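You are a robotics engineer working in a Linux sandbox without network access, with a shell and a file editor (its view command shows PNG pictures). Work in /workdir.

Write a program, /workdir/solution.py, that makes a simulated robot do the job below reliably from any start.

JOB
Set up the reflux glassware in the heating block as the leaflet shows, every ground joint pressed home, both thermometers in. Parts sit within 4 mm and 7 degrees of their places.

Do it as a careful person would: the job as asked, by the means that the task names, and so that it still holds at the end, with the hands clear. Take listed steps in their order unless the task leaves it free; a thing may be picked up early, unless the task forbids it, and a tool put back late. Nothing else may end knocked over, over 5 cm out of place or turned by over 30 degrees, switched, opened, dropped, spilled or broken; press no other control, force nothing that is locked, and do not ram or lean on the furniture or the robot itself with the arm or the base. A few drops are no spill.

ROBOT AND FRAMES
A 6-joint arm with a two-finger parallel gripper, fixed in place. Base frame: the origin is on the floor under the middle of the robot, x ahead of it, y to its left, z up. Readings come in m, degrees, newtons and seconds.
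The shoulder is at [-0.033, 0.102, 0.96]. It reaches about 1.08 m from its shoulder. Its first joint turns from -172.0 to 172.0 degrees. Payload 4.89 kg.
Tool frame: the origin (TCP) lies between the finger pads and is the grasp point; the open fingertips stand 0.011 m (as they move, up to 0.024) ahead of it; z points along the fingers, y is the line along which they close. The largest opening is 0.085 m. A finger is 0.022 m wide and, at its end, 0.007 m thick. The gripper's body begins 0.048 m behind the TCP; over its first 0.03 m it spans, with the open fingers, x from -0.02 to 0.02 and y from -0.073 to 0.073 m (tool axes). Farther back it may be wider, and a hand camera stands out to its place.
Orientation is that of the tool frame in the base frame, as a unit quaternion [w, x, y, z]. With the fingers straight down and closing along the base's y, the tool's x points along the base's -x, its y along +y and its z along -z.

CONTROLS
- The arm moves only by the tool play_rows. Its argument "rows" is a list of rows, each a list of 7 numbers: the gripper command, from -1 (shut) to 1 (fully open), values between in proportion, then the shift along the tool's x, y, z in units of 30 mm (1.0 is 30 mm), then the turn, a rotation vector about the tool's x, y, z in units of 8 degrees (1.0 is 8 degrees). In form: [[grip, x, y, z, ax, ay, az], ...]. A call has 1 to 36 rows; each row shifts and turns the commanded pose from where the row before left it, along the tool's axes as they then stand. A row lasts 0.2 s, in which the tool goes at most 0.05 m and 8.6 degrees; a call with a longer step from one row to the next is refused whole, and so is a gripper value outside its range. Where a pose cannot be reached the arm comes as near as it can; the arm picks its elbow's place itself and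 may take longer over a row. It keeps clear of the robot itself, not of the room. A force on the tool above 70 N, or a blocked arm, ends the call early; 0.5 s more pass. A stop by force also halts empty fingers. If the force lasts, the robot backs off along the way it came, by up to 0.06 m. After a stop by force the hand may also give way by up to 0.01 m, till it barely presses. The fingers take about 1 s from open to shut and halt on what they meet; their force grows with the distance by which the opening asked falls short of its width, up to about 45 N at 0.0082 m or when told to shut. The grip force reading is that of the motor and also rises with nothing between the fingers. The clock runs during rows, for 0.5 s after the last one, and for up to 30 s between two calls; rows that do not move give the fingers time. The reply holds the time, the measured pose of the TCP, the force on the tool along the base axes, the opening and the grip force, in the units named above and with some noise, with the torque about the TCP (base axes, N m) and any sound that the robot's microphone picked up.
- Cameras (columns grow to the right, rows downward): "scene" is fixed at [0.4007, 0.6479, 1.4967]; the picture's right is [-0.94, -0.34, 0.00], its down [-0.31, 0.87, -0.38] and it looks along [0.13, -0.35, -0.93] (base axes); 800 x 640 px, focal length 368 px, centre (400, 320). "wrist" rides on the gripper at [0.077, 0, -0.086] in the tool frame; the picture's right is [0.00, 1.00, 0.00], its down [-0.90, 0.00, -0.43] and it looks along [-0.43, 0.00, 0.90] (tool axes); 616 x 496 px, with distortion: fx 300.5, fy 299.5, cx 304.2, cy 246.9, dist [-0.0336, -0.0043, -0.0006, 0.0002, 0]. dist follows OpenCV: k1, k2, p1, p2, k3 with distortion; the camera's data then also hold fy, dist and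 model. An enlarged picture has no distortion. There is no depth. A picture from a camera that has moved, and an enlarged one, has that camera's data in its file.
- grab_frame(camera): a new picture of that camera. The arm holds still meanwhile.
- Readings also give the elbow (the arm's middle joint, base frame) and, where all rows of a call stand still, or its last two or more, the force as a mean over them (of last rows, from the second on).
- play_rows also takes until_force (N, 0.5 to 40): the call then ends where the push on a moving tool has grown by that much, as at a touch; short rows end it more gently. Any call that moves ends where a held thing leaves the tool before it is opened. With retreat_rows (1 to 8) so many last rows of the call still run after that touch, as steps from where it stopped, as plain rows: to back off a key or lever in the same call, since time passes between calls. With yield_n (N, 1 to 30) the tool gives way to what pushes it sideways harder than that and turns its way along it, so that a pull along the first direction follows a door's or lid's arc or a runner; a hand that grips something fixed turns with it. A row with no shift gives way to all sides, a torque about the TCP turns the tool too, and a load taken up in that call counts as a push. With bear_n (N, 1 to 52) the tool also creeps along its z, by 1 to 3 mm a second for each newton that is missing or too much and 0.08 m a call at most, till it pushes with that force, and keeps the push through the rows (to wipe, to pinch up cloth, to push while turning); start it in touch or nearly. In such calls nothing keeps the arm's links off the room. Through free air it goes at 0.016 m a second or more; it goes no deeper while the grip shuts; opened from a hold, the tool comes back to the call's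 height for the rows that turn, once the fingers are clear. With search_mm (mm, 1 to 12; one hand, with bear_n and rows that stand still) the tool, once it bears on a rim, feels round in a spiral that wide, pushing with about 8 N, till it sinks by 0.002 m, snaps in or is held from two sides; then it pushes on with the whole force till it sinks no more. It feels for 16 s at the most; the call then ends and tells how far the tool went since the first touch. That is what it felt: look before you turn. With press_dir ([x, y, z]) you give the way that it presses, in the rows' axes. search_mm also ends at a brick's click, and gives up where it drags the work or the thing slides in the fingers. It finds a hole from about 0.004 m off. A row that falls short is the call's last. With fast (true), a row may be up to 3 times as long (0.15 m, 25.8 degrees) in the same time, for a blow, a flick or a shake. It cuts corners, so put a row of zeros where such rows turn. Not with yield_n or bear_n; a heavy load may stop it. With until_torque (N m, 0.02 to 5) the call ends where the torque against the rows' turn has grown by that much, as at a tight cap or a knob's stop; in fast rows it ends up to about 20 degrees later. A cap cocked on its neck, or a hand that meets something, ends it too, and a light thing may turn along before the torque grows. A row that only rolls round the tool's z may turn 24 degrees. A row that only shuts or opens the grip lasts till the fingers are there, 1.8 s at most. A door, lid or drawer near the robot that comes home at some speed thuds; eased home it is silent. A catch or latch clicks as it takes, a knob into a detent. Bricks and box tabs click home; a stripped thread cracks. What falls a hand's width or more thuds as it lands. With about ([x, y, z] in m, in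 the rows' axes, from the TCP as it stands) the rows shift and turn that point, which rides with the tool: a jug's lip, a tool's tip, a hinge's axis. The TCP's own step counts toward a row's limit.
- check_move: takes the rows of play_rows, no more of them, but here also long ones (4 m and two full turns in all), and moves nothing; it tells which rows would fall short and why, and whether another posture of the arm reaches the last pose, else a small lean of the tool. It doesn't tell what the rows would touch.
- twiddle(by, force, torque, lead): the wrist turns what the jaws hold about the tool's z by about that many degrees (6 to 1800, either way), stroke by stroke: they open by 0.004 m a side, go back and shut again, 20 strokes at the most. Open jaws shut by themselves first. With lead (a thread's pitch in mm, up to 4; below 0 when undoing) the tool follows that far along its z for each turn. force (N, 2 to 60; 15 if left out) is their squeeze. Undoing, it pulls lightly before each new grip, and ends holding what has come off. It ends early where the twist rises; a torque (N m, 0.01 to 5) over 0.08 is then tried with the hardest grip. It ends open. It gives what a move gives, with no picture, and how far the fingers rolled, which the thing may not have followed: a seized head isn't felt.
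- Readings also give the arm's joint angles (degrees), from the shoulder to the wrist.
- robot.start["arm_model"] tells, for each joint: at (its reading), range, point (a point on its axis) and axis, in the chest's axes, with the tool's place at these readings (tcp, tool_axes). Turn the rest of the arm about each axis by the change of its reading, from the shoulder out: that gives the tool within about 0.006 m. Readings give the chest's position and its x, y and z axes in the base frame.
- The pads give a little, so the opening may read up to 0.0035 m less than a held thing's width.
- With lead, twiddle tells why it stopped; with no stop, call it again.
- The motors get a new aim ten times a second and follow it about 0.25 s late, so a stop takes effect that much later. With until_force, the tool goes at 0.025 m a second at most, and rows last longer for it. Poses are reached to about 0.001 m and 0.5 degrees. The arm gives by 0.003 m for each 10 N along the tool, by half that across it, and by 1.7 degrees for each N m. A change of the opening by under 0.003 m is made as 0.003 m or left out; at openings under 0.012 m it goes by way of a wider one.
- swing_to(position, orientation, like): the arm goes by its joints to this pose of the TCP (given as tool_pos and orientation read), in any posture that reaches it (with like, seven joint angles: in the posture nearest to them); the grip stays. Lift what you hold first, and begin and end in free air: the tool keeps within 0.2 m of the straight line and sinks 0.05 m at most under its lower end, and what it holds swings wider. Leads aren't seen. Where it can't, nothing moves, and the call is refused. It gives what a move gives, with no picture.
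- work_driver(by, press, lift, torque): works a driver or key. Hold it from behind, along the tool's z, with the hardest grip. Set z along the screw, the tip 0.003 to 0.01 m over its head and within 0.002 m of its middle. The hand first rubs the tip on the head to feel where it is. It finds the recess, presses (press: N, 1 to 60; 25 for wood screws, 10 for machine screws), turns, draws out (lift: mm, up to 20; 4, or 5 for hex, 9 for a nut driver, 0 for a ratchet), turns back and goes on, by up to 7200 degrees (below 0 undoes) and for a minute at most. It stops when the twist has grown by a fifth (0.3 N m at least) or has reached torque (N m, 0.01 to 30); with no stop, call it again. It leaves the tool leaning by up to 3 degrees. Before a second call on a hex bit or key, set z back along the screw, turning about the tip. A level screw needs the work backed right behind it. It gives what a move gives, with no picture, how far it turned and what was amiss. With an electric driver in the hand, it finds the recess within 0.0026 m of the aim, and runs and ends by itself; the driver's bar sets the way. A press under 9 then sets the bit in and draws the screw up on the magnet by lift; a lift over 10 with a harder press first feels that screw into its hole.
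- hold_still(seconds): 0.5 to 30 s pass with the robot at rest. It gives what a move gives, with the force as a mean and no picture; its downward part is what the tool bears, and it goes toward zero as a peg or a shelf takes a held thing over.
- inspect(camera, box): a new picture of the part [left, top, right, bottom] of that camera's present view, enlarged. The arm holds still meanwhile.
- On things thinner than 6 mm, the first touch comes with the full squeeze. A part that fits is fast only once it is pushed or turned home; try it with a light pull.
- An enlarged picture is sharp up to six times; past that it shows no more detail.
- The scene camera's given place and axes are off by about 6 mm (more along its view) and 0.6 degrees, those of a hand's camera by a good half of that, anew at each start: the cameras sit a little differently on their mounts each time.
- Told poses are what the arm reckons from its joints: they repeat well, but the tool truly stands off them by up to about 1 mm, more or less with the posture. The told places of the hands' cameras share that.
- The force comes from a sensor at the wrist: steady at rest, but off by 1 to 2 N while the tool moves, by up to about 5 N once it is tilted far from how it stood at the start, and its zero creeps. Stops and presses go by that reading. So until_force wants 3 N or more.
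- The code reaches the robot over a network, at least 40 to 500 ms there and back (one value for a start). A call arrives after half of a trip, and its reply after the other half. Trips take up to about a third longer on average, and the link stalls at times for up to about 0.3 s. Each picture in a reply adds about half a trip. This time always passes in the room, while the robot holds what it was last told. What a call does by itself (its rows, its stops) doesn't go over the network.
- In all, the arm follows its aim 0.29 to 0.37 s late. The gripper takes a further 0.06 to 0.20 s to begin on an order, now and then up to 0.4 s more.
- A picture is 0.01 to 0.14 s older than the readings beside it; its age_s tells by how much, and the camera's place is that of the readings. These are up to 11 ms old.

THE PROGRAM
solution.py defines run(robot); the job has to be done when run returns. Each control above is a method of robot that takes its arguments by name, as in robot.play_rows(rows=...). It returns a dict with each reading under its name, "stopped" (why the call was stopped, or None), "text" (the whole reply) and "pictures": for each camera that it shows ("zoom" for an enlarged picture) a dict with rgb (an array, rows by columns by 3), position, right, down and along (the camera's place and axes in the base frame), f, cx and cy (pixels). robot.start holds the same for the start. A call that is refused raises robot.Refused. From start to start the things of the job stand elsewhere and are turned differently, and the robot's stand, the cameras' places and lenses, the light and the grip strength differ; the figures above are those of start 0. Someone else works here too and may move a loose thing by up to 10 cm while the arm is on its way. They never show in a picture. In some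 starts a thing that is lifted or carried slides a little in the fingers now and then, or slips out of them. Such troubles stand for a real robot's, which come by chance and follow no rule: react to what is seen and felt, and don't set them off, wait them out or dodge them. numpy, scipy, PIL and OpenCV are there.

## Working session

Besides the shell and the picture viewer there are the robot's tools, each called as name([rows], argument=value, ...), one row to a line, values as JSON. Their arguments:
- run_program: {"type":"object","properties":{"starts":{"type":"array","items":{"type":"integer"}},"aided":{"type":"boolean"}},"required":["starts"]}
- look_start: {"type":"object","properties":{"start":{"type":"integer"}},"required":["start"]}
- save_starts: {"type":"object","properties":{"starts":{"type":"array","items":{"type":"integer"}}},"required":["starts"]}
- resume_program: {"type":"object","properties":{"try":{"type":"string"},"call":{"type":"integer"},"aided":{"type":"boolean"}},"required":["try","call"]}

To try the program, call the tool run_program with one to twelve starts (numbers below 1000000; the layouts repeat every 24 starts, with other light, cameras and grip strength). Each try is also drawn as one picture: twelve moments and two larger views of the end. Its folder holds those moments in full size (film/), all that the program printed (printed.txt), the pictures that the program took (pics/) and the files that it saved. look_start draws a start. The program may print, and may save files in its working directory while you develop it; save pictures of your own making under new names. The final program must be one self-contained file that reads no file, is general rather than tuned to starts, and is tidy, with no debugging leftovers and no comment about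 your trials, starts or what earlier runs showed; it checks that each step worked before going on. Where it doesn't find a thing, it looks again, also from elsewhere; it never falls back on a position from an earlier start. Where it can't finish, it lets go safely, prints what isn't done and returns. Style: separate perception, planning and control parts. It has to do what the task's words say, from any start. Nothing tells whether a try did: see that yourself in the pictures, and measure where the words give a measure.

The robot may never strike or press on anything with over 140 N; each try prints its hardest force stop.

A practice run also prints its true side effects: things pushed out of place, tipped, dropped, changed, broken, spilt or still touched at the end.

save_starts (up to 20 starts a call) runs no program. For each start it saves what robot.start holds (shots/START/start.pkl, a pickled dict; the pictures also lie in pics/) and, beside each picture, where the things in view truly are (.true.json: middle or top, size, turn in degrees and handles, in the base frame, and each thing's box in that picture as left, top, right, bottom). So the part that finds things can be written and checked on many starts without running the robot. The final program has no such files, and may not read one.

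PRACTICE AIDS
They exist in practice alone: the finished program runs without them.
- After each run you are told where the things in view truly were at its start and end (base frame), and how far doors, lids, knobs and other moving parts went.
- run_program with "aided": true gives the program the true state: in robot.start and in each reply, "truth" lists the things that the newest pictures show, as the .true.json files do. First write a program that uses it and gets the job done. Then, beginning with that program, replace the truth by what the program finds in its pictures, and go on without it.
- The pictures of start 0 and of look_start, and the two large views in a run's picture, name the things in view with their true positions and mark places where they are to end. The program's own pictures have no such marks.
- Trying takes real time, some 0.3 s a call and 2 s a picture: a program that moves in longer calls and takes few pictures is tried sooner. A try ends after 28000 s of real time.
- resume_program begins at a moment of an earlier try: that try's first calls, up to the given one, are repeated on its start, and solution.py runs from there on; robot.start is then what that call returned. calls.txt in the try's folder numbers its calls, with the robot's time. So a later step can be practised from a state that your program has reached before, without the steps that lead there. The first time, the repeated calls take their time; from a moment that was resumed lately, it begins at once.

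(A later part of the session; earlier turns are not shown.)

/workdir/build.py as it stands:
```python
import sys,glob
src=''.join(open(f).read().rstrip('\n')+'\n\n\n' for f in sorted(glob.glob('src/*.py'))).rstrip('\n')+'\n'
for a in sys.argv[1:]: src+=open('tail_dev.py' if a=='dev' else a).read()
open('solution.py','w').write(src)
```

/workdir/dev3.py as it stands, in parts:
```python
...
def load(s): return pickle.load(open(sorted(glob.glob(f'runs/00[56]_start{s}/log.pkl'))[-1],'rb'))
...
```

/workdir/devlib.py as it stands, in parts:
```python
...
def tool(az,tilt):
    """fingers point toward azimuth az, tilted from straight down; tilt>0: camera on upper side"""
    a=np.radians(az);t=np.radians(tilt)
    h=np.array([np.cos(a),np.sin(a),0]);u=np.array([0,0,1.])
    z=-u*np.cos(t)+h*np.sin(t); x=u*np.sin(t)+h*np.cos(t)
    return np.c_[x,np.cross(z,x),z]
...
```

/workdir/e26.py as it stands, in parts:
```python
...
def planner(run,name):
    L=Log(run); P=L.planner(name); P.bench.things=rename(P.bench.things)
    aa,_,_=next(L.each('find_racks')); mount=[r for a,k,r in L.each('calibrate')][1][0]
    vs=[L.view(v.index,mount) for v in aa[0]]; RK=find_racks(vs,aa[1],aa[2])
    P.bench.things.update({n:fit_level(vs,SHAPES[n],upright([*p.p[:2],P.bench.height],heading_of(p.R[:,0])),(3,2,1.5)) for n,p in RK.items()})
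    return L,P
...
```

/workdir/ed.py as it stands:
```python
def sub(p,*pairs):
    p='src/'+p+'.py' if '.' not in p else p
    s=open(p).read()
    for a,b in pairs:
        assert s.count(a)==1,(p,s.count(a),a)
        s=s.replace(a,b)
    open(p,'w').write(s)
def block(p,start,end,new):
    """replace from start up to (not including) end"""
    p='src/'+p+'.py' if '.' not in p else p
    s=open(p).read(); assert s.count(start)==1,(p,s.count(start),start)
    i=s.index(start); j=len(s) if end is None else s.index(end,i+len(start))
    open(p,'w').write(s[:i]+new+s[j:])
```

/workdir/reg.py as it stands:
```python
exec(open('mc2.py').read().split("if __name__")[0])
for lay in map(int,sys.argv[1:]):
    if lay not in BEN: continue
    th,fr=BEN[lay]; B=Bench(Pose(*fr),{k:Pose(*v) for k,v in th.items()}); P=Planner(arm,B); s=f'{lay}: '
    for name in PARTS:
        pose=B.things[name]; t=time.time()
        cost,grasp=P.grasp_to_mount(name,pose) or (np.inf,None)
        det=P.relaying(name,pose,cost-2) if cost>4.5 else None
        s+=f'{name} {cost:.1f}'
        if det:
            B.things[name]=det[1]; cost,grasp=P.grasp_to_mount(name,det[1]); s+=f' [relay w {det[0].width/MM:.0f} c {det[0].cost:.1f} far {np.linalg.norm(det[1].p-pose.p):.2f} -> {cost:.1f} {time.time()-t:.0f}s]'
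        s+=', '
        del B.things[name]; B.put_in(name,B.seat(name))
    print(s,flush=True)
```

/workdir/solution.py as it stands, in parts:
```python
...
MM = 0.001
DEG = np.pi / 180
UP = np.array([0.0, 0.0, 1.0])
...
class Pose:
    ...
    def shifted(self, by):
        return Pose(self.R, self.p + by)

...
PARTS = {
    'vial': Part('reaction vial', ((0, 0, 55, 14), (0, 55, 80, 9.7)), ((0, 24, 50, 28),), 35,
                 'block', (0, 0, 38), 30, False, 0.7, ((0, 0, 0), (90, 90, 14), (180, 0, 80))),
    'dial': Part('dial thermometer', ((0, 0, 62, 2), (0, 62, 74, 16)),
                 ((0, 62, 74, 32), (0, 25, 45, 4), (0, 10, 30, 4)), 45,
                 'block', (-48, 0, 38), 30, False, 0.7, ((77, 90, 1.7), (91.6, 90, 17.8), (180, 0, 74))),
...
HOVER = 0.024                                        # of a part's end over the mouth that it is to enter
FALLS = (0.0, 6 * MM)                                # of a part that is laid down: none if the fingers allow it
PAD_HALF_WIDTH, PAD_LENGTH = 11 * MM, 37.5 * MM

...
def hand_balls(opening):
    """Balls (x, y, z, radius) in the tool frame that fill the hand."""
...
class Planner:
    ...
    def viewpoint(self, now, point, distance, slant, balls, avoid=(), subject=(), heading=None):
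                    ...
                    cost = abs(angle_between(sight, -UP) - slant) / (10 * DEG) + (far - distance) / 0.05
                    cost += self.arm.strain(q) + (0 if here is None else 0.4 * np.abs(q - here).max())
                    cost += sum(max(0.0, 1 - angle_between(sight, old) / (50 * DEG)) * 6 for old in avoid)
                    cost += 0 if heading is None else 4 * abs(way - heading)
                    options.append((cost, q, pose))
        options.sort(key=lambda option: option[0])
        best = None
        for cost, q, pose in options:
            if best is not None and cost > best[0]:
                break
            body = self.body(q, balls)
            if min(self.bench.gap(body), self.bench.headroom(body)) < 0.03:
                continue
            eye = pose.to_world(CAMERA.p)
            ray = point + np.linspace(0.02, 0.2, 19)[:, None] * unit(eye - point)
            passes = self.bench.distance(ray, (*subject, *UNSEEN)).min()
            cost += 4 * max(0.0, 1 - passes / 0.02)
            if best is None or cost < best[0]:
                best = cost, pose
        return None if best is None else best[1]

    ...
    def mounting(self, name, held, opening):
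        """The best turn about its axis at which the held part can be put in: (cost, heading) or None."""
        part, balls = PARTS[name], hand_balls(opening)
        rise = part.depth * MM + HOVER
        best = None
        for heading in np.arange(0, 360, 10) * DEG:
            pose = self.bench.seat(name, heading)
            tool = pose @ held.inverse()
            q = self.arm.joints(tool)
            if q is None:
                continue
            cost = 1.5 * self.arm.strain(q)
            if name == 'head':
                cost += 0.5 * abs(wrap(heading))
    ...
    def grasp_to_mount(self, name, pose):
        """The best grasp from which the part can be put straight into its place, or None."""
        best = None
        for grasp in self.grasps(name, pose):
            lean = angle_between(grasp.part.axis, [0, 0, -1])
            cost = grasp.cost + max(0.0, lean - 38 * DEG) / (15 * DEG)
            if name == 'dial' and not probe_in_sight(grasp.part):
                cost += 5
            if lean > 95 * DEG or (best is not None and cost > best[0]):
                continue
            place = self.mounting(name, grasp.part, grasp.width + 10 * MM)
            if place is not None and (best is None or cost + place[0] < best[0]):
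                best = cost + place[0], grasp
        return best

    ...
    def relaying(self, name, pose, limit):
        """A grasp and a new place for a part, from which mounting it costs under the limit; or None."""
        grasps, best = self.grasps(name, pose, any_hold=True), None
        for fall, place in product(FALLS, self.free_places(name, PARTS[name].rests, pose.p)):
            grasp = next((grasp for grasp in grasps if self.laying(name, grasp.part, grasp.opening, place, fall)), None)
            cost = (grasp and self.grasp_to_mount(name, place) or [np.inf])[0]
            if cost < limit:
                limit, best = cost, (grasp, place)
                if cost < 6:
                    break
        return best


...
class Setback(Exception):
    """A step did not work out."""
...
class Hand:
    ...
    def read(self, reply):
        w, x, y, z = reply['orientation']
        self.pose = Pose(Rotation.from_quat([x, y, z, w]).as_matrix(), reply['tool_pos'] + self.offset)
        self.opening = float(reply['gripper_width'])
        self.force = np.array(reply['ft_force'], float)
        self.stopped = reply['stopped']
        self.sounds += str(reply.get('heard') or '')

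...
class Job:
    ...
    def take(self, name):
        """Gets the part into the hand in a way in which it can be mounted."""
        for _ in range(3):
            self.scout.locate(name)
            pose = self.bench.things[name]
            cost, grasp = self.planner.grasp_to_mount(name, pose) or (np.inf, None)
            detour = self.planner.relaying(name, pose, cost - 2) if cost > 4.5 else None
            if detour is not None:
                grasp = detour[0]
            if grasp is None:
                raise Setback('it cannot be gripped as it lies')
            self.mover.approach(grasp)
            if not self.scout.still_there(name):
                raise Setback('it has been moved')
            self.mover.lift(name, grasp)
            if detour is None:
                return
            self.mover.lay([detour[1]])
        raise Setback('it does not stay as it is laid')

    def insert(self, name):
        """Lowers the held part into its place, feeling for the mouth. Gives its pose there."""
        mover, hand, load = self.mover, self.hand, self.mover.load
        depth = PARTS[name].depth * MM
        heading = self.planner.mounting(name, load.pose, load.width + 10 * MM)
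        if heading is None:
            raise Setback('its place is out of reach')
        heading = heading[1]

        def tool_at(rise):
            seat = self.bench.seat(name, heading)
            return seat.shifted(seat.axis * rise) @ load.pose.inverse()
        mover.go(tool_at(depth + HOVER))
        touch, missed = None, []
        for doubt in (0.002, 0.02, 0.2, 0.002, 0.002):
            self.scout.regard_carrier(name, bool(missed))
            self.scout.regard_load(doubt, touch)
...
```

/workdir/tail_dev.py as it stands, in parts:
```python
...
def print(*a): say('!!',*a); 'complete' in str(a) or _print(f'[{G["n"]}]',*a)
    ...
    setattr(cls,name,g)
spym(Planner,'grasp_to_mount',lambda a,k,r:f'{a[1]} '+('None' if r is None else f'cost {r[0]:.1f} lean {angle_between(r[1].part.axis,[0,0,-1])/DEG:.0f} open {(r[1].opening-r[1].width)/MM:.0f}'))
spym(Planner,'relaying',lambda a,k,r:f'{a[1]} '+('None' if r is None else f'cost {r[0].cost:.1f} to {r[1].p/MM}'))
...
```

run_program(starts=[264,265,266,267,268,269])

```text
start 264: the program ran to its end; ended at 763 s after 299 calls; force stops 0; side effects: none; picture: runs/055_start264/film.png
truly, at the start (base frame, m): heating block middle [0.509, 0.442, 0.759], turned 108.0 degrees; reaction vial middle [0.416, 0.623, 0.78], turned -129.0 degrees; stem thermometer middle [0.794, 0.431, 0.831], turned -50.0 degrees; dial thermometer middle [0.603, 0.292, 0.757], turned -163.0 degrees; two-necked head middle [0.825, 0.225, 0.749], turned -57.0 degrees; thermometer adapter middle [0.421, 0.547, 0.751], turned -104.0 degrees; air condenser middle [0.451, 0.731, 0.811], turned -11.0 degrees; drying tube middle [0.659, 0.591, 0.75], turned -61.0 degrees
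truly, at the end (base frame, m): heating block middle [0.509, 0.442, 0.759], turned 108.0 degrees; reaction vial middle [0.509, 0.443, 0.788], turned -151.0 degrees; stem thermometer middle [0.508, 0.446, 0.862], turned 67.0 degrees; dial thermometer middle [0.525, 0.395, 0.785], turned -121.0 degrees; two-necked head middle [0.502, 0.465, 0.849], turned 107.0 degrees; thermometer adapter middle [0.507, 0.447, 0.885], turned -39.0 degrees; air condenser middle [0.494, 0.489, 0.927], turned 94.0 degrees; drying tube middle [0.493, 0.492, 1.003], turned -163.0 degrees
[299] snaps 4 END mounted 7 clock 762 cpu 216 rss 512

start 265: the program ran to its end; ended at 959 s after 364 calls; force stops 0; side effects: none; picture: runs/055_start265/film.png
truly, at the start (base frame, m): heating block middle [0.606, 0.464, 0.759], turned -136.0 degrees; reaction vial middle [0.317, 0.799, 0.78], turned -55.0 degrees; stem thermometer middle [0.85, 0.407, 0.831], turned -47.0 degrees; dial thermometer middle [0.782, 0.255, 0.75], turned -91.0 degrees; two-necked head middle [0.725, 0.488, 0.749], turned 149.0 degrees; thermometer adapter middle [0.483, 0.628, 0.751], turned -163.0 degrees; air condenser middle [0.453, 0.795, 0.811], turned -38.0 degrees; drying tube middle [0.503, 0.494, 0.75], turned 25.0 degrees
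truly, at the end (base frame, m): heating block middle [0.606, 0.464, 0.759], turned -136.0 degrees; reaction vial middle [0.605, 0.464, 0.788], turned 8.0 degrees; stem thermometer middle [0.603, 0.462, 0.862], turned 176.0 degrees; dial thermometer middle [0.64, 0.498, 0.785], turned -1.0 degrees; two-necked head middle [0.589, 0.448, 0.849], turned -135.0 degrees; thermometer adapter middle [0.603, 0.462, 0.885], turned -34.0 degrees; air condenser middle [0.572, 0.431, 0.927], turned -76.0 degrees; drying tube middle [0.57, 0.429, 1.004], turned -162.0 degrees
[301] Setback with the drying tube: it has been moved.
[364] snaps 4 END mounted 7 clock 958 cpu 205 rss 507

start 266: the program ran to its end; ended at 841 s after 333 calls; force stops 0; side effects: none; picture: runs/055_start266/film.png
truly, at the start (base frame, m): heating block middle [0.751, 0.188, 0.759], turned -80.0 degrees; reaction vial middle [0.616, 0.48, 0.78], turned -7.0 degrees; stem thermometer middle [0.815, 0.329, 0.831], turned -31.0 degrees; dial thermometer middle [0.93, 0.248, 0.757], turned 164.0 degrees; two-necked head middle [0.52, 0.468, 0.749], turned 36.0 degrees; thermometer adapter middle [0.432, 0.421, 0.751], turned -44.0 degrees; air condenser middle [0.512, 0.761, 0.811], turned -62.0 degrees; drying tube middle [0.397, 0.647, 0.75], turned -150.0 degrees
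truly, at the end (base frame, m): heating block middle [0.751, 0.188, 0.759], turned -80.0 degrees; reaction vial middle [0.751, 0.187, 0.788], turned -84.0 degrees; stem thermometer middle [0.752, 0.185, 0.862], turned -103.0 degrees; dial thermometer middle [0.744, 0.235, 0.785], turned 17.0 degrees; two-necked head middle [0.756, 0.165, 0.849], turned -79.0 degrees; thermometer adapter middle [0.752, 0.185, 0.885], turned 91.0 degrees; air condenser middle [0.761, 0.142, 0.927], turned -61.0 degrees; drying tube middle [0.761, 0.14, 1.004], turned 81.0 degrees
[333] snaps 4 END mounted 7 clock 841 cpu 226 rss 513

start 267: the program ran to its end; ended at 704 s after 305 calls; force stops 0; side effects: none; picture: runs/055_start267/film.png
truly, at the start (base frame, m): heating block middle [0.467, 0.508, 0.759], turned 12.0 degrees; reaction vial middle [0.614, 0.288, 0.78], turned -63.0 degrees; stem thermometer middle [0.861, 0.386, 0.831], turned -56.0 degrees; dial thermometer middle [0.838, 0.194, 0.75], turned -53.0 degrees; two-necked head middle [0.701, 0.23, 0.749], turned -162.0 degrees; thermometer adapter middle [0.539, 0.414, 0.751], turned 68.0 degrees; air condenser middle [0.447, 0.78, 0.811], turned -58.0 degrees; drying tube middle [0.736, 0.537, 0.75], turned -126.0 degrees
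truly, at the end (base frame, m): heating block middle [0.467, 0.508, 0.759], turned 12.0 degrees; reaction vial middle [0.468, 0.507, 0.788], turned 19.0 degrees; stem thermometer middle [0.47, 0.508, 0.862], turned -43.0 degrees; dial thermometer middle [0.418, 0.498, 0.785], turned 73.0 degrees; two-necked head middle [0.49, 0.513, 0.849], turned 13.0 degrees; thermometer adapter middle [0.471, 0.508, 0.885], turned 120.0 degrees; air condenser middle [0.513, 0.518, 0.927], turned 86.0 degrees; drying tube middle [0.515, 0.519, 1.004], turned 111.0 degrees
[305] snaps 4 END mounted 7 clock 704 cpu 224 rss 502

start 268: the program ran to its end; ended at 752 s after 311 calls; force stops 0; side effects: none; picture: runs/055_start268/film.png
truly, at the start (base frame, m): heating block middle [0.62, 0.619, 0.759], turned 15.0 degrees; reaction vial middle [0.412, 0.667, 0.78], turned 71.0 degrees; stem thermometer middle [0.661, 0.299, 0.831], turned -75.0 degrees; dial thermometer middle [0.717, 0.573, 0.75], turned 63.0 degrees; two-necked head middle [0.498, 0.404, 0.749], turned 55.0 degrees; thermometer adapter middle [0.368, 0.862, 0.751], turned -31.0 degrees; air condenser middle [0.456, 0.824, 0.811], turned -53.0 degrees; drying tube middle [0.512, 0.534, 0.75], turned -128.0 degrees; glassware stand middle [0.657, 0.32, 0.765], turned -75.0 degrees
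truly, at the end (base frame, m): heating block middle [0.62, 0.619, 0.759], turned 15.0 degrees; reaction vial middle [0.621, 0.619, 0.788], turned -164.0 degrees; stem thermometer middle [0.622, 0.619, 0.862], turned -70.0 degrees; dial thermometer middle [0.575, 0.606, 0.785], turned 47.0 degrees; two-necked head middle [0.642, 0.625, 0.849], turned 15.0 degrees; thermometer adapter middle [0.623, 0.62, 0.885], turned -152.0 degrees; air condenser middle [0.665, 0.631, 0.927], turned -107.0 degrees; drying tube middle [0.666, 0.631, 1.004], turned 165.0 degrees
[311] snaps 4 END mounted 7 clock 752 cpu 183 rss 521

start 269: the program ran to its end; ended at 824 s after 334 calls; force stops 0; side effects: none; picture: runs/055_start269/film.png
truly, at the start (base frame, m): heating block middle [0.632, 0.429, 0.759], turned 38.0 degrees; reaction vial middle [0.577, 0.293, 0.78], turned 29.0 degrees; stem thermometer middle [0.899, 0.207, 0.831], turned -39.0 degrees; dial thermometer middle [0.745, 0.332, 0.757], turned 137.0 degrees; two-necked head middle [0.687, 0.25, 0.749], turned -157.0 degrees; thermometer adapter middle [0.491, 0.405, 0.751], turned -93.0 degrees; air condenser middle [0.533, 0.65, 0.811], turned -67.0 degrees; drying tube middle [0.736, 0.389, 0.75], turned -148.0 degrees
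truly, at the end (base frame, m): heating block middle [0.632, 0.429, 0.759], turned 38.0 degrees; reaction vial middle [0.633, 0.43, 0.788], turned -77.0 degrees; stem thermometer middle [0.634, 0.431, 0.862], turned -22.0 degrees; dial thermometer middle [0.593, 0.4, 0.785], turned 79.0 degrees; two-necked head middle [0.651, 0.443, 0.849], turned 37.0 degrees; thermometer adapter middle [0.635, 0.431, 0.885], turned 127.0 degrees; air condenser middle [0.669, 0.457, 0.927], turned -15.0 degrees; drying tube middle [0.671, 0.458, 1.004], turned -122.0 degrees
[334] snaps 4 END mounted 7 clock 824 cpu 234 rss 499
```

run_program(starts=[270,271,272,273,274,279])

```text
start 270: the program ran to its end; ended at 955 s after 406 calls; force stops 0; side effects: none; picture: runs/056_start270/film.png
truly, at the start (base frame, m): heating block middle [0.639, 0.394, 0.759], turned 173.0 degrees; reaction vial middle [0.474, 0.574, 0.78], turned 112.0 degrees; stem thermometer middle [0.815, 0.219, 0.831], turned -46.0 degrees; dial thermometer middle [0.958, 0.299, 0.75], turned -167.0 degrees; two-necked head middle [0.69, 0.605, 0.749], turned 106.0 degrees; thermometer adapter middle [0.615, 0.707, 0.751], turned -83.0 degrees; air condenser middle [0.496, 0.657, 0.811], turned -35.0 degrees; drying tube middle [0.443, 0.479, 0.75], turned -21.0 degrees; glassware stand middle [0.801, 0.235, 0.765], turned -46.0 degrees
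truly, at the end (base frame, m): heating block middle [0.639, 0.394, 0.759], turned 173.0 degrees; reaction vial middle [0.638, 0.394, 0.788], turned 29.0 degrees; stem thermometer middle [0.636, 0.394, 0.862], turned 105.0 degrees; dial thermometer middle [0.686, 0.389, 0.785], turned -112.0 degrees; two-necked head middle [0.615, 0.397, 0.849], turned 173.0 degrees; thermometer adapter middle [0.635, 0.395, 0.885], turned -112.0 degrees; air condenser middle [0.591, 0.4, 0.927], turned 133.0 degrees; drying tube middle [0.589, 0.4, 1.004], turned -177.0 degrees
[153] Setback with the two-necked head: it has been moved.
[406] snaps 4 END mounted 7 clock 955 cpu 296 rss 512

start 271: the program ran to its end; ended at 754 s after 309 calls; force stops 0; side effects: none; picture: runs/056_start271/film.png
truly, at the start (base frame, m): heating block middle [0.732, 0.527, 0.759], turned 97.0 degrees; reaction vial middle [0.627, 0.628, 0.78], turned 24.0 degrees; stem thermometer middle [0.871, 0.313, 0.831], turned -66.0 degrees; dial thermometer middle [0.679, 0.323, 0.75], turned -44.0 degrees; two-necked head middle [0.659, 0.395, 0.749], turned -51.0 degrees; thermometer adapter middle [0.549, 0.607, 0.751], turned 112.0 degrees; air condenser middle [0.467, 0.738, 0.811], turned -41.0 degrees; drying tube middle [0.502, 0.574, 0.75], turned -61.0 degrees
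truly, at the end (base frame, m): heating block middle [0.732, 0.527, 0.759], turned 97.0 degrees; reaction vial middle [0.732, 0.527, 0.788], turned 159.0 degrees; stem thermometer middle [0.731, 0.53, 0.862], turned -145.0 degrees; dial thermometer middle [0.74, 0.478, 0.785], turned 168.0 degrees; two-necked head middle [0.729, 0.55, 0.849], turned 97.0 degrees; thermometer adapter middle [0.731, 0.53, 0.885], turned -173.0 degrees; air condenser middle [0.726, 0.573, 0.927], turned 35.0 degrees; drying tube middle [0.725, 0.575, 1.004], turned -174.0 degrees
[309] snaps 4 END mounted 7 clock 754 cpu 185 rss 508

start 272: the program ran to its end; ended at 842 s after 323 calls; force stops 0; side effects: none; picture: runs/056_start272/film.png
truly, at the start (base frame, m): heating block middle [0.51, 0.455, 0.759], turned -11.0 degrees; reaction vial middle [0.389, 0.539, 0.78], turned 164.0 degrees; stem thermometer middle [0.825, 0.267, 0.831], turned -30.0 degrees; dial thermometer middle [0.791, 0.49, 0.757], turned 170.0 degrees; two-necked head middle [0.597, 0.283, 0.749], turned -126.0 degrees; thermometer adapter middle [0.567, 0.551, 0.751], turned -126.0 degrees; air condenser middle [0.533, 0.747, 0.811], turned -61.0 degrees; drying tube middle [0.578, 0.37, 0.75], turned -29.0 degrees
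truly, at the end (base frame, m): heating block middle [0.51, 0.455, 0.759], turned -11.0 degrees; reaction vial middle [0.511, 0.455, 0.788], turned -43.0 degrees; stem thermometer middle [0.514, 0.455, 0.862], turned -7.0 degrees; dial thermometer middle [0.463, 0.463, 0.785], turned 9.0 degrees; two-necked head middle [0.534, 0.451, 0.849], turned -12.0 degrees; thermometer adapter middle [0.515, 0.455, 0.885], turned -176.0 degrees; air condenser middle [0.558, 0.446, 0.927], turned -73.0 degrees; drying tube middle [0.561, 0.446, 1.003], turned 99.0 degrees
[323] snaps 4 END mounted 7 clock 841 cpu 209 rss 493

start 273: the program ran to its end; ended at 840 s after 347 calls; force stops 0; side effects: none; picture: runs/056_start273/film.png
truly, at the start (base frame, m): heating block middle [0.564, 0.602, 0.759], turned 163.0 degrees; reaction vial middle [0.58, 0.737, 0.78], turned -98.0 degrees; stem thermometer middle [0.703, 0.423, 0.831], turned -6.0 degrees; dial thermometer middle [0.794, 0.437, 0.757], turned 178.0 degrees; two-necked head middle [0.728, 0.359, 0.749], turned 76.0 degrees; thermometer adapter middle [0.685, 0.655, 0.751], turned 161.0 degrees; air condenser middle [0.363, 0.75, 0.811], turned -39.0 degrees; drying tube middle [0.285, 0.811, 0.75], turned -76.0 degrees; glassware stand middle [0.681, 0.426, 0.765], turned -6.0 degrees
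truly, at the end (base frame, m): heating block middle [0.564, 0.602, 0.759], turned 163.0 degrees; reaction vial middle [0.563, 0.602, 0.788], turned 14.0 degrees; stem thermometer middle [0.561, 0.603, 0.862], turned 156.0 degrees; dial thermometer middle [0.608, 0.587, 0.785], turned -125.0 degrees; two-necked head middle [0.541, 0.609, 0.849], turned 164.0 degrees; thermometer adapter middle [0.56, 0.604, 0.885], turned -161.0 degrees; air condenser middle [0.518, 0.616, 0.927], turned 122.0 degrees; drying tube middle [0.516, 0.617, 1.004], turned -108.0 degrees
[181] Setback with the thermometer adapter: it has been moved.
[347] snaps 4 END mounted 7 clock 840 cpu 238 rss 516

start 274: the program ran to its end; ended at 836 s after 361 calls; force stops 0; side effects: none; picture: runs/056_start274/film.png
truly, at the start (base frame, m): heating block middle [0.558, 0.432, 0.759], turned 45.0 degrees; reaction vial middle [0.67, 0.63, 0.78], turned 85.0 degrees; stem thermometer middle [0.822, 0.387, 0.831], turned -48.0 degrees; dial thermometer middle [0.664, 0.527, 0.75], turned 29.0 degrees; two-necked head middle [0.776, 0.298, 0.749], turned 146.0 degrees; thermometer adapter middle [0.734, 0.593, 0.751], turned 150.0 degrees; air condenser middle [0.459, 0.674, 0.811], turned -34.0 degrees; drying tube middle [0.451, 0.53, 0.75], turned 27.0 degrees
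truly, at the end (base frame, m): heating block middle [0.558, 0.432, 0.759], turned 45.0 degrees; reaction vial middle [0.559, 0.432, 0.788], turned -168.0 degrees; stem thermometer middle [0.561, 0.434, 0.862], turned -15.0 degrees; dial thermometer middle [0.524, 0.399, 0.785], turned 156.0 degrees; two-necked head middle [0.575, 0.448, 0.849], turned 44.0 degrees; thermometer adapter middle [0.561, 0.435, 0.885], turned 158.0 degrees; air condenser middle [0.592, 0.465, 0.927], turned 18.0 degrees; drying tube middle [0.594, 0.468, 1.003], turned -175.0 degrees
[129] Setback with the two-necked head: it slipped out of the fingers.
[361] snaps 4 END mounted 7 clock 835 cpu 220 rss 511

start 279: the program ran to its end; ended at 827 s after 333 calls; force stops 0; side effects: none; picture: runs/056_start279/film.png
truly, at the start (base frame, m): heating block middle [0.695, 0.513, 0.759], turned 170.0 degrees; reaction vial middle [0.621, 0.428, 0.78], turned -142.0 degrees; stem thermometer middle [0.779, 0.261, 0.831], turned -60.0 degrees; two-necked head middle [0.622, 0.596, 0.749], turned 37.0 degrees; thermometer adapter middle [0.529, 0.56, 0.751], turned 148.0 degrees; air condenser middle [0.432, 0.734, 0.811], turned -22.0 degrees; drying tube middle [0.406, 0.566, 0.75], turned 117.0 degrees; glassware stand middle [0.483, 0.714, 0.757], turned -22.0 degrees
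truly, at the end (base frame, m): heating block middle [0.695, 0.512, 0.759], turned 171.0 degrees; reaction vial middle [0.695, 0.512, 0.788], turned 79.0 degrees; stem thermometer middle [0.692, 0.513, 0.862], turned 99.0 degrees; dial thermometer middle [0.744, 0.505, 0.785], turned -130.0 degrees; two-necked head middle [0.672, 0.515, 0.849], turned 172.0 degrees; thermometer adapter middle [0.692, 0.513, 0.885], turned -178.0 degrees; air condenser middle [0.65, 0.519, 0.927], turned 155.0 degrees; drying tube middle [0.648, 0.519, 1.004], turned -99.0 degrees
[333] snaps 4 END mounted 7 clock 827 cpu 204 rss 512
```

```bash
cd /workdir; python reg.py 2 6 15 > mcA.txt &
cd /workdir; sleep 3; cat > ch13.py <<'EOF'
from ed import *
sub('e_plan',
('''can be put in: (cost, heading) or None."""
        part, balls = PARTS[name], hand_balls(opening)
        rise = part.depth * MM + HOVER
        best = None
''','''can be put in: (cost, heading or None)."""
        part, balls = PARTS[name], hand_balls(opening)
        rise = part.depth * MM + HOVER
        best = np.inf, None
'''),
('''            if best is not None and cost > best[0]:
                continue
            way = [tool.shifted(UP * rise''','''            if cost > best[0]:
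                continue
            way = [tool.shifted(UP * rise'''),
('''            if best is None or cost < best[0]:
                best = cost, heading
''','''            if cost < best[0]:
                best = cost, heading
'''),
('''straight into its place, or None."""
        best = None
''','''straight into its place: (cost, grasp or None)."""
        best = np.inf, None
'''),
('''            if lean > 95 * DEG or (best is not None and cost > best[0]):
                continue
            place = self.mounting(name, grasp.part, grasp.width + 10 * MM)
            if place is not None and (best is None or cost + place[0] < best[0]):
                best = cost + place[0], grasp
''','''            if lean > 95 * DEG or cost > best[0]:
                continue
            cost += self.mounting(name, grasp.part, grasp.width + 10 * MM)[0]
            if cost < best[0]:
                best = cost, grasp
'''),
('''            cost = (grasp and self.grasp_to_mount(name, place) or [np.inf])[0]
''','''            cost = np.inf if grasp is None else self.grasp_to_mount(name, place)[0]
'''),
('''FALLS = (0.0, 6 * MM)                                # of a part that is laid down: none if the fingers allow it
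''','''FALLS = (0.0, 6 * MM)                                # how far over the bench a part may be let go, the least first
'''))
sub('g_job',
("self.planner.grasp_to_mount(name, pose) or (np.inf, None)","self.planner.grasp_to_mount(name, pose)"),
('''        heading = self.planner.mounting(name, load.pose, load.width + 10 * MM)
        if heading is None:
            raise Setback('its place is out of reach')
        heading = heading[1]
''','''        _, heading = self.planner.mounting(name, load.pose, load.width + 10 * MM)
        if heading is None:
            raise Setback('its place is out of reach')
'''))
sub('tail_dev.py',("('None' if r is None else f'cost {r[0]:.1f} lean","('None' if r[1] is None else f'cost {r[0]:.1f} lean"))
EOF
python ch13.py; python reg.py 2 6 15 > mc0.txt; wait; diff <(sed 's/ [0-9]*s\]/]/g' mcA.txt) <(sed 's/ [0-9]*s\]/]/g' mc0.txt) && echo same; cat mc0.txt
python build.py; python - <<'EOF'
import ast,re,collections
src=open('solution.py').read(); tree=ast.parse(src)
words=collections.Counter(re.findall(r'[A-Za-z_]\w*',src))
names=set()
for n in ast.walk(tree):
    if isinstance(n,(ast.FunctionDef,ast.ClassDef)): names.add(n.name)
    if isinstance(n,ast.Name) and isinstance(n.ctx,ast.Store): names.add(n.id)
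    if isinstance(n,ast.Attribute) and isinstance(n.ctx,ast.Store): names.add(n.attr)
    if isinstance(n,(ast.Import,ast.ImportFrom)): names|={a.asname or a.name for a in n.names}
print('once:',[n for n in names if words[n]<2])
for f in ast.walk(tree):
    if isinstance(f,ast.FunctionDef):
        st={n.id for n in ast.walk(f) if isinstance(n,ast.Name) and isinstance(n.ctx,ast.Store)}|{a.arg for a in f.args.args}
        ld={n.id for n in ast.walk(f) if isinstance(n,ast.Name) and isinstance(n.ctx,ast.Load)}
        if st-ld-{'_','self'}: print(f.name,st-ld-{'_','self'})
print('long:',[i+1 for i,l in enumerate(src.split('\n')) if len(l)>120], len(src.split('\n')))
print(re.findall(r'.*(?:truth|open\(|pickle|TODO|debug|print\().*',src))
EOF
```

```text
same
2: vial 0.0, dial inf [relay w 32 c 0.4 far 0.19 -> 1.1 7s], head 1.0, adapter 0.4, stem 0.0, condenser 0.3, tube 0.2, 
6: vial 0.0, dial 10.1 [relay w 32 c 1.9 far 0.22 -> 2.0 4s], head 7.1 [relay w 19 c 0.7 far 0.36 -> 1.8 5s], adapter 5.3 [relay w 22 c 0.0 far 0.28 -> 1.0 5s], stem 0.0, condenser 0.0, tube 2.1, 
15: vial 0.0, dial inf [relay w 4 c 6.1 far 0.12 -> 1.6 4s], head 12.0 [relay w 20 c 5.0 far 0.36 -> 1.9 8s], adapter 2.1, stem 0.0, condenser 0.0, tube 0.0, 
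once: ['run', '__matmul__']
long: [] 2254
["                print(f'Setback with {step}: {setback}.')", "            print(f'Setback while drawing back: {setback}.')", "    print('The reflux set-up is complete.' if done else 'Not done: ' + '; '.join(job.undone()) + '.')"]
```

```bash
cd /workdir; cp -r src src_057; md5sum solution.py; tail -8 solution.py
```

```text
a3f39b170e84284096e9ab1960edb024  solution.py
        return left + ['the side neck does not point to the spare holes'] * bool(abs(self.bench.askew()) > 5 * DEG)


def run(robot):
    job = Job(robot)
    done = job.work()
    job.withdraw()
    print('The reflux set-up is complete.' if done else 'Not done: ' + '; '.join(job.undone()) + '.')
```

run_program(starts=[275,276,277,278,280,281])

```text
start 275: the program ran to its end; ended at 736 s after 292 calls; force stops 0; side effects: none; picture: runs/057_start275/film.png
truly, at the start (base frame, m): heating block middle [0.553, 0.439, 0.759], turned 115.0 degrees; reaction vial middle [0.598, 0.735, 0.78], turned -98.0 degrees; stem thermometer middle [0.95, 0.289, 0.831], turned -43.0 degrees; dial thermometer middle [0.724, 0.347, 0.757], turned -162.0 degrees; two-necked head middle [0.587, 0.327, 0.749], turned -31.0 degrees; thermometer adapter middle [0.813, 0.411, 0.751], turned -13.0 degrees; air condenser middle [0.455, 0.688, 0.811], turned -61.0 degrees; drying tube middle [0.678, 0.48, 0.75], turned 3.0 degrees
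truly, at the end (base frame, m): heating block middle [0.553, 0.439, 0.759], turned 115.0 degrees; reaction vial middle [0.553, 0.44, 0.788], turned 81.0 degrees; stem thermometer middle [0.552, 0.443, 0.862], turned 68.0 degrees; dial thermometer middle [0.574, 0.397, 0.785], turned 176.0 degrees; two-necked head middle [0.543, 0.461, 0.849], turned 116.0 degrees; thermometer adapter middle [0.552, 0.444, 0.885], turned -24.0 degrees; air condenser middle [0.533, 0.483, 0.927], turned 55.0 degrees; drying tube middle [0.531, 0.486, 1.003], turned -114.0 degrees
The reflux set-up is complete.

start 276: the program ran to its end; ended at 864 s after 344 calls; force stops 0; side effects: none; picture: runs/057_start276/film.png
truly, at the start (base frame, m): heating block middle [0.534, 0.453, 0.759], turned 75.0 degrees; reaction vial middle [0.427, 0.498, 0.78], turned 5.0 degrees; stem thermometer middle [0.732, 0.242, 0.831], turned -31.0 degrees; dial thermometer middle [0.789, 0.442, 0.757], turned -157.0 degrees; two-necked head middle [0.849, 0.235, 0.749], turned 125.0 degrees; thermometer adapter middle [0.588, 0.356, 0.751], turned 81.0 degrees; air condenser middle [0.284, 0.657, 0.811], turned -70.0 degrees; drying tube middle [0.486, 0.657, 0.75], turned 45.0 degrees; glassware stand middle [0.714, 0.254, 0.765], turned -31.0 degrees
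truly, at the end (base frame, m): heating block middle [0.534, 0.453, 0.759], turned 75.0 degrees; reaction vial middle [0.535, 0.453, 0.788], turned 124.0 degrees; stem thermometer middle [0.536, 0.455, 0.862], turned 41.0 degrees; dial thermometer middle [0.521, 0.406, 0.785], turned 120.0 degrees; two-necked head middle [0.541, 0.475, 0.849], turned 74.0 degrees; thermometer adapter middle [0.536, 0.456, 0.885], turned 169.0 degrees; air condenser middle [0.548, 0.497, 0.927], turned 4.0 degrees; drying tube middle [0.549, 0.499, 1.004], turned -164.0 degrees
The reflux set-up is complete.

start 277: the program ran to its end; ended at 1197 s after 441 calls; force stops 0; side effects: none; picture: runs/057_start277/film.png
truly, at the start (base frame, m): heating block middle [0.639, 0.488, 0.759], turned 51.0 degrees; reaction vial middle [0.749, 0.568, 0.78], turned 103.0 degrees; stem thermometer middle [0.885, 0.374, 0.831], turned -80.0 degrees; dial thermometer middle [0.977, 0.175, 0.75], turned 166.0 degrees; two-necked head middle [0.542, 0.385, 0.749], turned 6.0 degrees; thermometer adapter middle [0.781, 0.509, 0.751], turned 174.0 degrees; air condenser middle [0.43, 0.675, 0.811], turned -82.0 degrees; drying tube middle [0.417, 0.431, 0.75], turned -141.0 degrees
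truly, at the end (base frame, m): heating block middle [0.639, 0.488, 0.759], turned 51.0 degrees; reaction vial middle [0.64, 0.489, 0.788], turned -68.0 degrees; stem thermometer middle [0.641, 0.492, 0.862], turned -36.0 degrees; dial thermometer middle [0.608, 0.45, 0.785], turned 130.0 degrees; two-necked head middle [0.654, 0.507, 0.849], turned 50.0 degrees; thermometer adapter middle [0.641, 0.492, 0.885], turned 156.0 degrees; air condenser middle [0.669, 0.525, 0.927], turned -18.0 degrees; drying tube middle [0.67, 0.528, 1.004], turned 150.0 degrees
Setback with the drying tube: it does not go into its place.
The reflux set-up is complete.

start 278: the program ran to its end; ended at 920 s after 359 calls; force stops 0; side effects: none; picture: runs/057_start278/film.png
truly, at the start (base frame, m): heating block middle [0.605, 0.417, 0.759], turned -15.0 degrees; reaction vial middle [0.705, 0.296, 0.78], turned 113.0 degrees; stem thermometer middle [0.843, 0.322, 0.831], turned -46.0 degrees; dial thermometer middle [0.825, 0.197, 0.757], turned 110.0 degrees; two-necked head middle [0.833, 0.506, 0.749], turned 170.0 degrees; thermometer adapter middle [0.582, 0.548, 0.751], turned 29.0 degrees; air condenser middle [0.449, 0.675, 0.811], turned -15.0 degrees; drying tube middle [0.459, 0.506, 0.75], turned 154.0 degrees
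truly, at the end (base frame, m): heating block middle [0.605, 0.417, 0.759], turned -15.0 degrees; reaction vial middle [0.605, 0.417, 0.788], turned 141.0 degrees; stem thermometer middle [0.608, 0.418, 0.862], turned -61.0 degrees; dial thermometer middle [0.559, 0.43, 0.785], turned 65.0 degrees; two-necked head middle [0.627, 0.412, 0.849], turned -14.0 degrees; thermometer adapter middle [0.608, 0.417, 0.885], turned 121.0 degrees; air condenser middle [0.65, 0.407, 0.927], turned -29.0 degrees; drying tube middle [0.652, 0.407, 1.004], turned 106.0 degrees
Setback with the thermometer adapter: it has been moved.
The reflux set-up is complete.

start 280: the program ran to its end; ended at 697 s after 286 calls; force stops 0; side effects: none; picture: runs/057_start280/film.png
truly, at the start (base frame, m): heating block middle [0.603, 0.435, 0.759], turned 129.0 degrees; reaction vial middle [0.467, 0.506, 0.78], turned -102.0 degrees; stem thermometer middle [0.797, 0.314, 0.831], turned -37.0 degrees; dial thermometer middle [0.933, 0.428, 0.75], turned -48.0 degrees; two-necked head middle [0.661, 0.624, 0.749], turned 66.0 degrees; thermometer adapter middle [0.549, 0.739, 0.751], turned 140.0 degrees; air condenser middle [0.417, 0.738, 0.811], turned -44.0 degrees; drying tube middle [0.507, 0.599, 0.75], turned -27.0 degrees
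truly, at the end (base frame, m): heating block middle [0.603, 0.435, 0.759], turned 129.0 degrees; reaction vial middle [0.603, 0.435, 0.788], turned -49.0 degrees; stem thermometer middle [0.601, 0.437, 0.862], turned 92.0 degrees; dial thermometer middle [0.633, 0.398, 0.785], turned -166.0 degrees; two-necked head middle [0.589, 0.453, 0.849], turned 128.0 degrees; thermometer adapter middle [0.601, 0.437, 0.885], turned -142.0 degrees; air condenser middle [0.574, 0.471, 0.927], turned 85.0 degrees; drying tube middle [0.573, 0.472, 1.004], turned -130.0 degrees
The reflux set-up is complete.

start 281: the program ran to its end; ended at 670 s after 299 calls; force stops 0; side effects: none; picture: runs/057_start281/film.png
truly, at the start (base frame, m): heating block middle [0.596, 0.444, 0.759], turned 9.0 degrees; reaction vial middle [0.574, 0.718, 0.78], turned -43.0 degrees; stem thermometer middle [0.855, 0.311, 0.831], turned -32.0 degrees; dial thermometer middle [0.685, 0.279, 0.75], turned 127.0 degrees; two-necked head middle [0.628, 0.597, 0.749], turned -141.0 degrees; thermometer adapter middle [0.357, 0.615, 0.751], turned 81.0 degrees; air condenser middle [0.41, 0.751, 0.811], turned -47.0 degrees; drying tube middle [0.41, 0.655, 0.75], turned -63.0 degrees
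truly, at the end (base frame, m): heating block middle [0.596, 0.444, 0.759], turned 9.0 degrees; reaction vial middle [0.597, 0.444, 0.788], turned 55.0 degrees; stem thermometer middle [0.599, 0.444, 0.862], turned -23.0 degrees; dial thermometer middle [0.548, 0.435, 0.785], turned 87.0 degrees; two-necked head middle [0.619, 0.447, 0.849], turned 8.0 degrees; thermometer adapter middle [0.599, 0.444, 0.885], turned 99.0 degrees; air condenser middle [0.642, 0.45, 0.927], turned 112.0 degrees; drying tube middle [0.644, 0.45, 1.004], turned -121.0 degrees
The reflux set-up is complete.
```

run_program(starts=[282,283,284,285,286,287])

```text
start 282: the program ran to its end; ended at 775 s after 343 calls; force stops 0; side effects: none; picture: runs/058_start282/film.png
truly, at the start (base frame, m): heating block middle [0.675, 0.586, 0.759], turned 131.0 degrees; reaction vial middle [0.588, 0.698, 0.78], turned 113.0 degrees; stem thermometer middle [0.799, 0.34, 0.831], turned -69.0 degrees; dial thermometer middle [0.598, 0.358, 0.75], turned -6.0 degrees; two-necked head middle [0.703, 0.277, 0.749], turned -43.0 degrees; thermometer adapter middle [0.303, 0.574, 0.751], turned 42.0 degrees; air condenser middle [0.423, 0.723, 0.811], turned -33.0 degrees; drying tube middle [0.302, 0.72, 0.75], turned 132.0 degrees
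truly, at the end (base frame, m): heating block middle [0.675, 0.586, 0.759], turned 131.0 degrees; reaction vial middle [0.675, 0.587, 0.788], turned -15.0 degrees; stem thermometer middle [0.673, 0.59, 0.862], turned -140.0 degrees; dial thermometer middle [0.705, 0.55, 0.785], turned -149.0 degrees; two-necked head middle [0.66, 0.606, 0.849], turned 130.0 degrees; thermometer adapter middle [0.673, 0.591, 0.885], turned -139.0 degrees; air condenser middle [0.645, 0.625, 0.927], turned 158.0 degrees; drying tube middle [0.643, 0.628, 1.003], turned -93.0 degrees
Setback with the drying tube: it has been moved.
The reflux set-up is complete.

start 283: the program ran to its end; ended at 789 s after 328 calls; force stops 0; side effects: none; picture: runs/058_start283/film.png
truly, at the start (base frame, m): heating block middle [0.706, 0.527, 0.759], turned -90.0 degrees; reaction vial middle [0.58, 0.577, 0.78], turned 152.0 degrees; stem thermometer middle [0.894, 0.357, 0.831], turned -60.0 degrees; dial thermometer middle [0.743, 0.291, 0.757], turned -167.0 degrees; two-necked head middle [0.502, 0.414, 0.749], turned 39.0 degrees; thermometer adapter middle [0.541, 0.709, 0.751], turned -89.0 degrees; air condenser middle [0.408, 0.574, 0.811], turned -40.0 degrees; drying tube middle [0.576, 0.469, 0.75], turned 20.0 degrees; glassware stand middle [0.45, 0.539, 0.757], turned -40.0 degrees
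truly, at the end (base frame, m): heating block middle [0.706, 0.528, 0.759], turned -90.0 degrees; reaction vial middle [0.707, 0.527, 0.788], turned -99.0 degrees; stem thermometer middle [0.706, 0.524, 0.862], turned -141.0 degrees; dial thermometer middle [0.706, 0.576, 0.785], turned 94.0 degrees; two-necked head middle [0.706, 0.503, 0.849], turned -91.0 degrees; thermometer adapter middle [0.706, 0.523, 0.885], turned -161.0 degrees; air condenser middle [0.706, 0.48, 0.927], turned -134.0 degrees; drying tube middle [0.705, 0.477, 1.004], turned 172.0 degrees; glassware stand middle [0.45, 0.539, 0.757], turned -40.0 degrees
Setback with the dial thermometer: it has been moved.
The reflux set-up is complete.

start 284: the program ran to its end; ended at 791 s after 325 calls; force stops 0; side effects: none; picture: runs/058_start284/film.png
truly, at the start (base frame, m): heating block middle [0.617, 0.649, 0.759], turned 70.0 degrees; reaction vial middle [0.517, 0.444, 0.78], turned 110.0 degrees; stem thermometer middle [0.798, 0.383, 0.831], turned -48.0 degrees; dial thermometer middle [0.818, 0.434, 0.767], turned -107.0 degrees; two-necked head middle [0.629, 0.373, 0.749], turned -180.0 degrees; thermometer adapter middle [0.499, 0.866, 0.751], turned 51.0 degrees; air condenser middle [0.404, 0.841, 0.811], turned -50.0 degrees; drying tube middle [0.368, 0.738, 0.75], turned -154.0 degrees
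truly, at the end (base frame, m): heating block middle [0.617, 0.649, 0.759], turned 70.0 degrees; reaction vial middle [0.618, 0.65, 0.788], turned 35.0 degrees; stem thermometer middle [0.618, 0.653, 0.862], turned -111.0 degrees; dial thermometer middle [0.601, 0.603, 0.785], turned 41.0 degrees; two-necked head middle [0.624, 0.672, 0.849], turned 73.0 degrees; thermometer adapter middle [0.618, 0.654, 0.885], turned -97.0 degrees; air condenser middle [0.631, 0.696, 0.927], turned -56.0 degrees; drying tube middle [0.631, 0.699, 1.003], turned -179.0 degrees
The reflux set-up is complete.

start 285: the program ran to its end; ended at 777 s after 313 calls; force stops 0; side effects: none; picture: runs/058_start285/film.png
truly, at the start (base frame, m): heating block middle [0.461, 0.586, 0.759], turned 145.0 degrees; reaction vial middle [0.35, 0.848, 0.78], turned -3.0 degrees; stem thermometer middle [0.765, 0.408, 0.831], turned -62.0 degrees; dial thermometer middle [0.659, 0.453, 0.75], turned -140.0 degrees; two-necked head middle [0.684, 0.542, 0.749], turned -139.0 degrees; thermometer adapter middle [0.559, 0.529, 0.751], turned -117.0 degrees; air condenser middle [0.452, 0.822, 0.811], turned -51.0 degrees; drying tube middle [0.28, 0.713, 0.75], turned 138.0 degrees; glassware stand middle [0.756, 0.428, 0.765], turned -62.0 degrees
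truly, at the end (base frame, m): heating block middle [0.461, 0.586, 0.759], turned 145.0 degrees; reaction vial middle [0.46, 0.587, 0.788], turned 18.0 degrees; stem thermometer middle [0.458, 0.587, 0.862], turned 86.0 degrees; dial thermometer middle [0.5, 0.561, 0.785], turned -153.0 degrees; two-necked head middle [0.441, 0.599, 0.849], turned 148.0 degrees; thermometer adapter middle [0.457, 0.588, 0.885], turned -122.0 degrees; air condenser middle [0.421, 0.611, 0.927], turned -173.0 degrees; drying tube middle [0.418, 0.612, 1.004], turned -125.0 degrees
The reflux set-up is complete.

start 286: the program ran to its end; ended at 961 s after 364 calls; force stops 0; side effects: none; picture: runs/058_start286/film.png
truly, at the start (base frame, m): heating block middle [0.734, 0.435, 0.759], turned -126.0 degrees; reaction vial middle [0.617, 0.354, 0.78], turned -61.0 degrees; stem thermometer middle [0.873, 0.213, 0.831], turned -46.0 degrees; dial thermometer middle [0.649, 0.264, 0.757], turned 95.0 degrees; two-necked head middle [0.802, 0.167, 0.749], turned 46.0 degrees; thermometer adapter middle [0.51, 0.55, 0.751], turned 110.0 degrees; air condenser middle [0.554, 0.582, 0.811], turned -24.0 degrees; drying tube middle [0.583, 0.518, 0.75], turned -38.0 degrees; glassware stand middle [0.859, 0.23, 0.765], turned -46.0 degrees
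truly, at the end (base frame, m): heating block middle [0.734, 0.435, 0.759], turned -126.0 degrees; reaction vial middle [0.733, 0.434, 0.788], turned -90.0 degrees; stem thermometer middle [0.732, 0.431, 0.862], turned -172.0 degrees; dial thermometer middle [0.762, 0.474, 0.785], turned 136.0 degrees; two-necked head middle [0.72, 0.415, 0.849], turned -126.0 degrees; thermometer adapter middle [0.732, 0.43, 0.885], turned 99.0 degrees; air condenser middle [0.707, 0.395, 0.927], turned -143.0 degrees; drying tube middle [0.705, 0.392, 1.004], turned 106.0 degrees
The reflux set-up is complete.

start 287: the program ran to its end; ended at 725 s after 320 calls; force stops 0; side effects: none; picture: runs/058_start287/film.png
truly, at the start (base frame, m): heating block middle [0.541, 0.31, 0.759], turned -72.0 degrees; reaction vial middle [0.33, 0.695, 0.78], turned -167.0 degrees; stem thermometer middle [0.89, 0.263, 0.831], turned -30.0 degrees; dial thermometer middle [0.713, 0.219, 0.75], turned -93.0 degrees; two-necked head middle [0.8, 0.364, 0.749], turned -98.0 degrees; thermometer adapter middle [0.671, 0.433, 0.751], turned -98.0 degrees; air condenser middle [0.472, 0.689, 0.811], turned -28.0 degrees; drying tube middle [0.563, 0.443, 0.75], turned -103.0 degrees; glassware stand middle [0.872, 0.275, 0.765], turned -31.0 degrees
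truly, at the end (base frame, m): heating block middle [0.541, 0.31, 0.759], turned -72.0 degrees; reaction vial middle [0.541, 0.309, 0.788], turned -37.0 degrees; stem thermometer middle [0.543, 0.307, 0.862], turned -93.0 degrees; dial thermometer middle [0.526, 0.357, 0.785], turned -4.0 degrees; two-necked head middle [0.548, 0.287, 0.849], turned -74.0 degrees; thermometer adapter middle [0.543, 0.306, 0.885], turned 75.0 degrees; air condenser middle [0.556, 0.264, 0.927], turned -102.0 degrees; drying tube middle [0.557, 0.261, 1.003], turned 79.0 degrees
The reflux set-up is complete.
```

```bash
cd /workdir; ls runs/057_start277; ls runs/057_start277/pics | grep png | tail -48 | tr '\n' ' '; sed -n '300,400p' runs/057_start277/calls.txt | awk '{printf "%s:%s:%s ",$1,$2,substr($4,1,4)}'; cat mont.py
```

```text
calls.txt
film
film.png
pics
printed.txt
solution.py
358_zoom.png 361_zoom.png 367_zoom.png 368_zoom.png 369_zoom.png 378_zoom.png 379_zoom.png 380_zoom.png 387_zoom.png 388_zoom.png 390_zoom.png 397_zoom.png 398_zoom.png 399_zoom.png 406_zoom.png 407_zoom.png 408_zoom.png 423_zoom.png 425_zoom.png 437_zoom.png 439_zoom.png 441_zoom.png 443_zoom.png 446_zoom.png 451_zoom.png 452_zoom.png 453_zoom.png 466_zoom.png 467_zoom.png 469_zoom.png 470_zoom.png 472_zoom.png 473_zoom.png 474_zoom.png 475_zoom.png 476_zoom.png 477_zoom.png 478_zoom.png 479_zoom.png 481_zoom.png 482_zoom.png 483_zoom.png 484_zoom.png 485_zoom.png 486_zoom.png 487_zoom.png 488_zoom.png 491_zoom.png 300:852.4:play 301:856.1:play 302:859.7:play 303:861.9:play 304:866.4:play 305:868.8:play 306:869.3:insp 307:870.0:insp 308:875.2:play 309:875.7:insp 310:876.3:insp 311:884.1:play 312:884.6:insp 313:890.9:play 314:891.5:insp 315:895.3:play 316:899.5:play 317:900.1:insp 318:903.1:play 319:905.0:play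 320:908.0:play 321:915.7:play 322:916.2:insp 323:917.8:insp 324:918.5:insp 325:921.6:play 326:924.0:play 327:926.3:play 328:928.6:play 329:930.9:play 330:933.7:play 331:935.7:play 332:937.8:play 333:938.3:insp 334:939.8:insp 335:940.5:insp 336:943.3:play 337:945.6:play 338:948.0:play 339:950.7:play 340:952.7:play 341:954.9:play 342:955.5:insp 343:956.8:insp 344:957.4:insp 345:960.3:play 346:962.6:play 347:964.9:play 348:967.7:play 349:969.9:play 350:972.1:play 351:972.6:insp 352:974.1:insp 353:974.8:insp 354:977.8:play 355:980.0:play 356:982.4:play 357:985.0:play 358:987.1:play 359:989.2:play 360:989.7:insp 361:991.2:insp 362:991.9:insp 363:994.7:play 364:997.0:play 365:999.7:play 366:1001.8:play 367:1004.0:play 368:1010.7:play 369:1013.1:play 370:1016.1:play 371:1018.1:play 372:1019.7:play 373:1022.3:play 374:1026.0:play 375:1027.8:play 376:1028.2:insp 377:1033.2:play 378:1033.6:insp 379:1039.2:play 380:1047.8:play 381:1049.4:play 382:1052.3:play 383:1054.3:play 384:1056.5:play 385:1058.1:play 386:1060.7:play 387:1065.6:play 388:1067.4:play 389:1067.9:insp 390:1072.8:play 391:1073.3:insp 392:1079.2:play 393:1079.7:insp 394:1085.8:play 395:1086.3:insp 396:1089.6:play 397:1096.0:play 398:1096.5:insp 399:1099.8:play 400:1101.4:play import sys,cv2,numpy as np
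def mont(ims,out,cols=3,scale=1.0):
    h=max(i.shape[0] for i in ims); w=max(i.shape[1] for i in ims)
    ims=[cv2.copyMakeBorder(i,0,h-i.shape[0],0,w-i.shape[1],cv2.BORDER_CONSTANT) for i in ims]
    while len(ims)%cols: ims.append(np.zeros_like(ims[0]))
    m=np.vstack([np.hstack(ims[i:i+cols]) for i in range(0,len(ims),cols)])
    if scale!=1: m=cv2.resize(m,None,fx=scale,fy=scale,interpolation=cv2.INTER_AREA)
    cv2.imwrite(out,m)
if __name__=='__main__':
    mont([cv2.imread(f) for f in sys.argv[4:]],sys.argv[1],int(sys.argv[2]),float(sys.argv[3]))
```

```bash
cd /workdir/runs/057_start277/pics; python /workdir/mont.py /workdir/o.png 3 0.7 367_zoom.png 368_zoom.png 369_zoom.png 397_zoom.png 398_zoom.png 399_zoom.png 451_zoom.png 452_zoom.png 453_zoom.png; cd /workdir; cp solution.py final_057.py; python build.py dev
```

```text
(no output)
```

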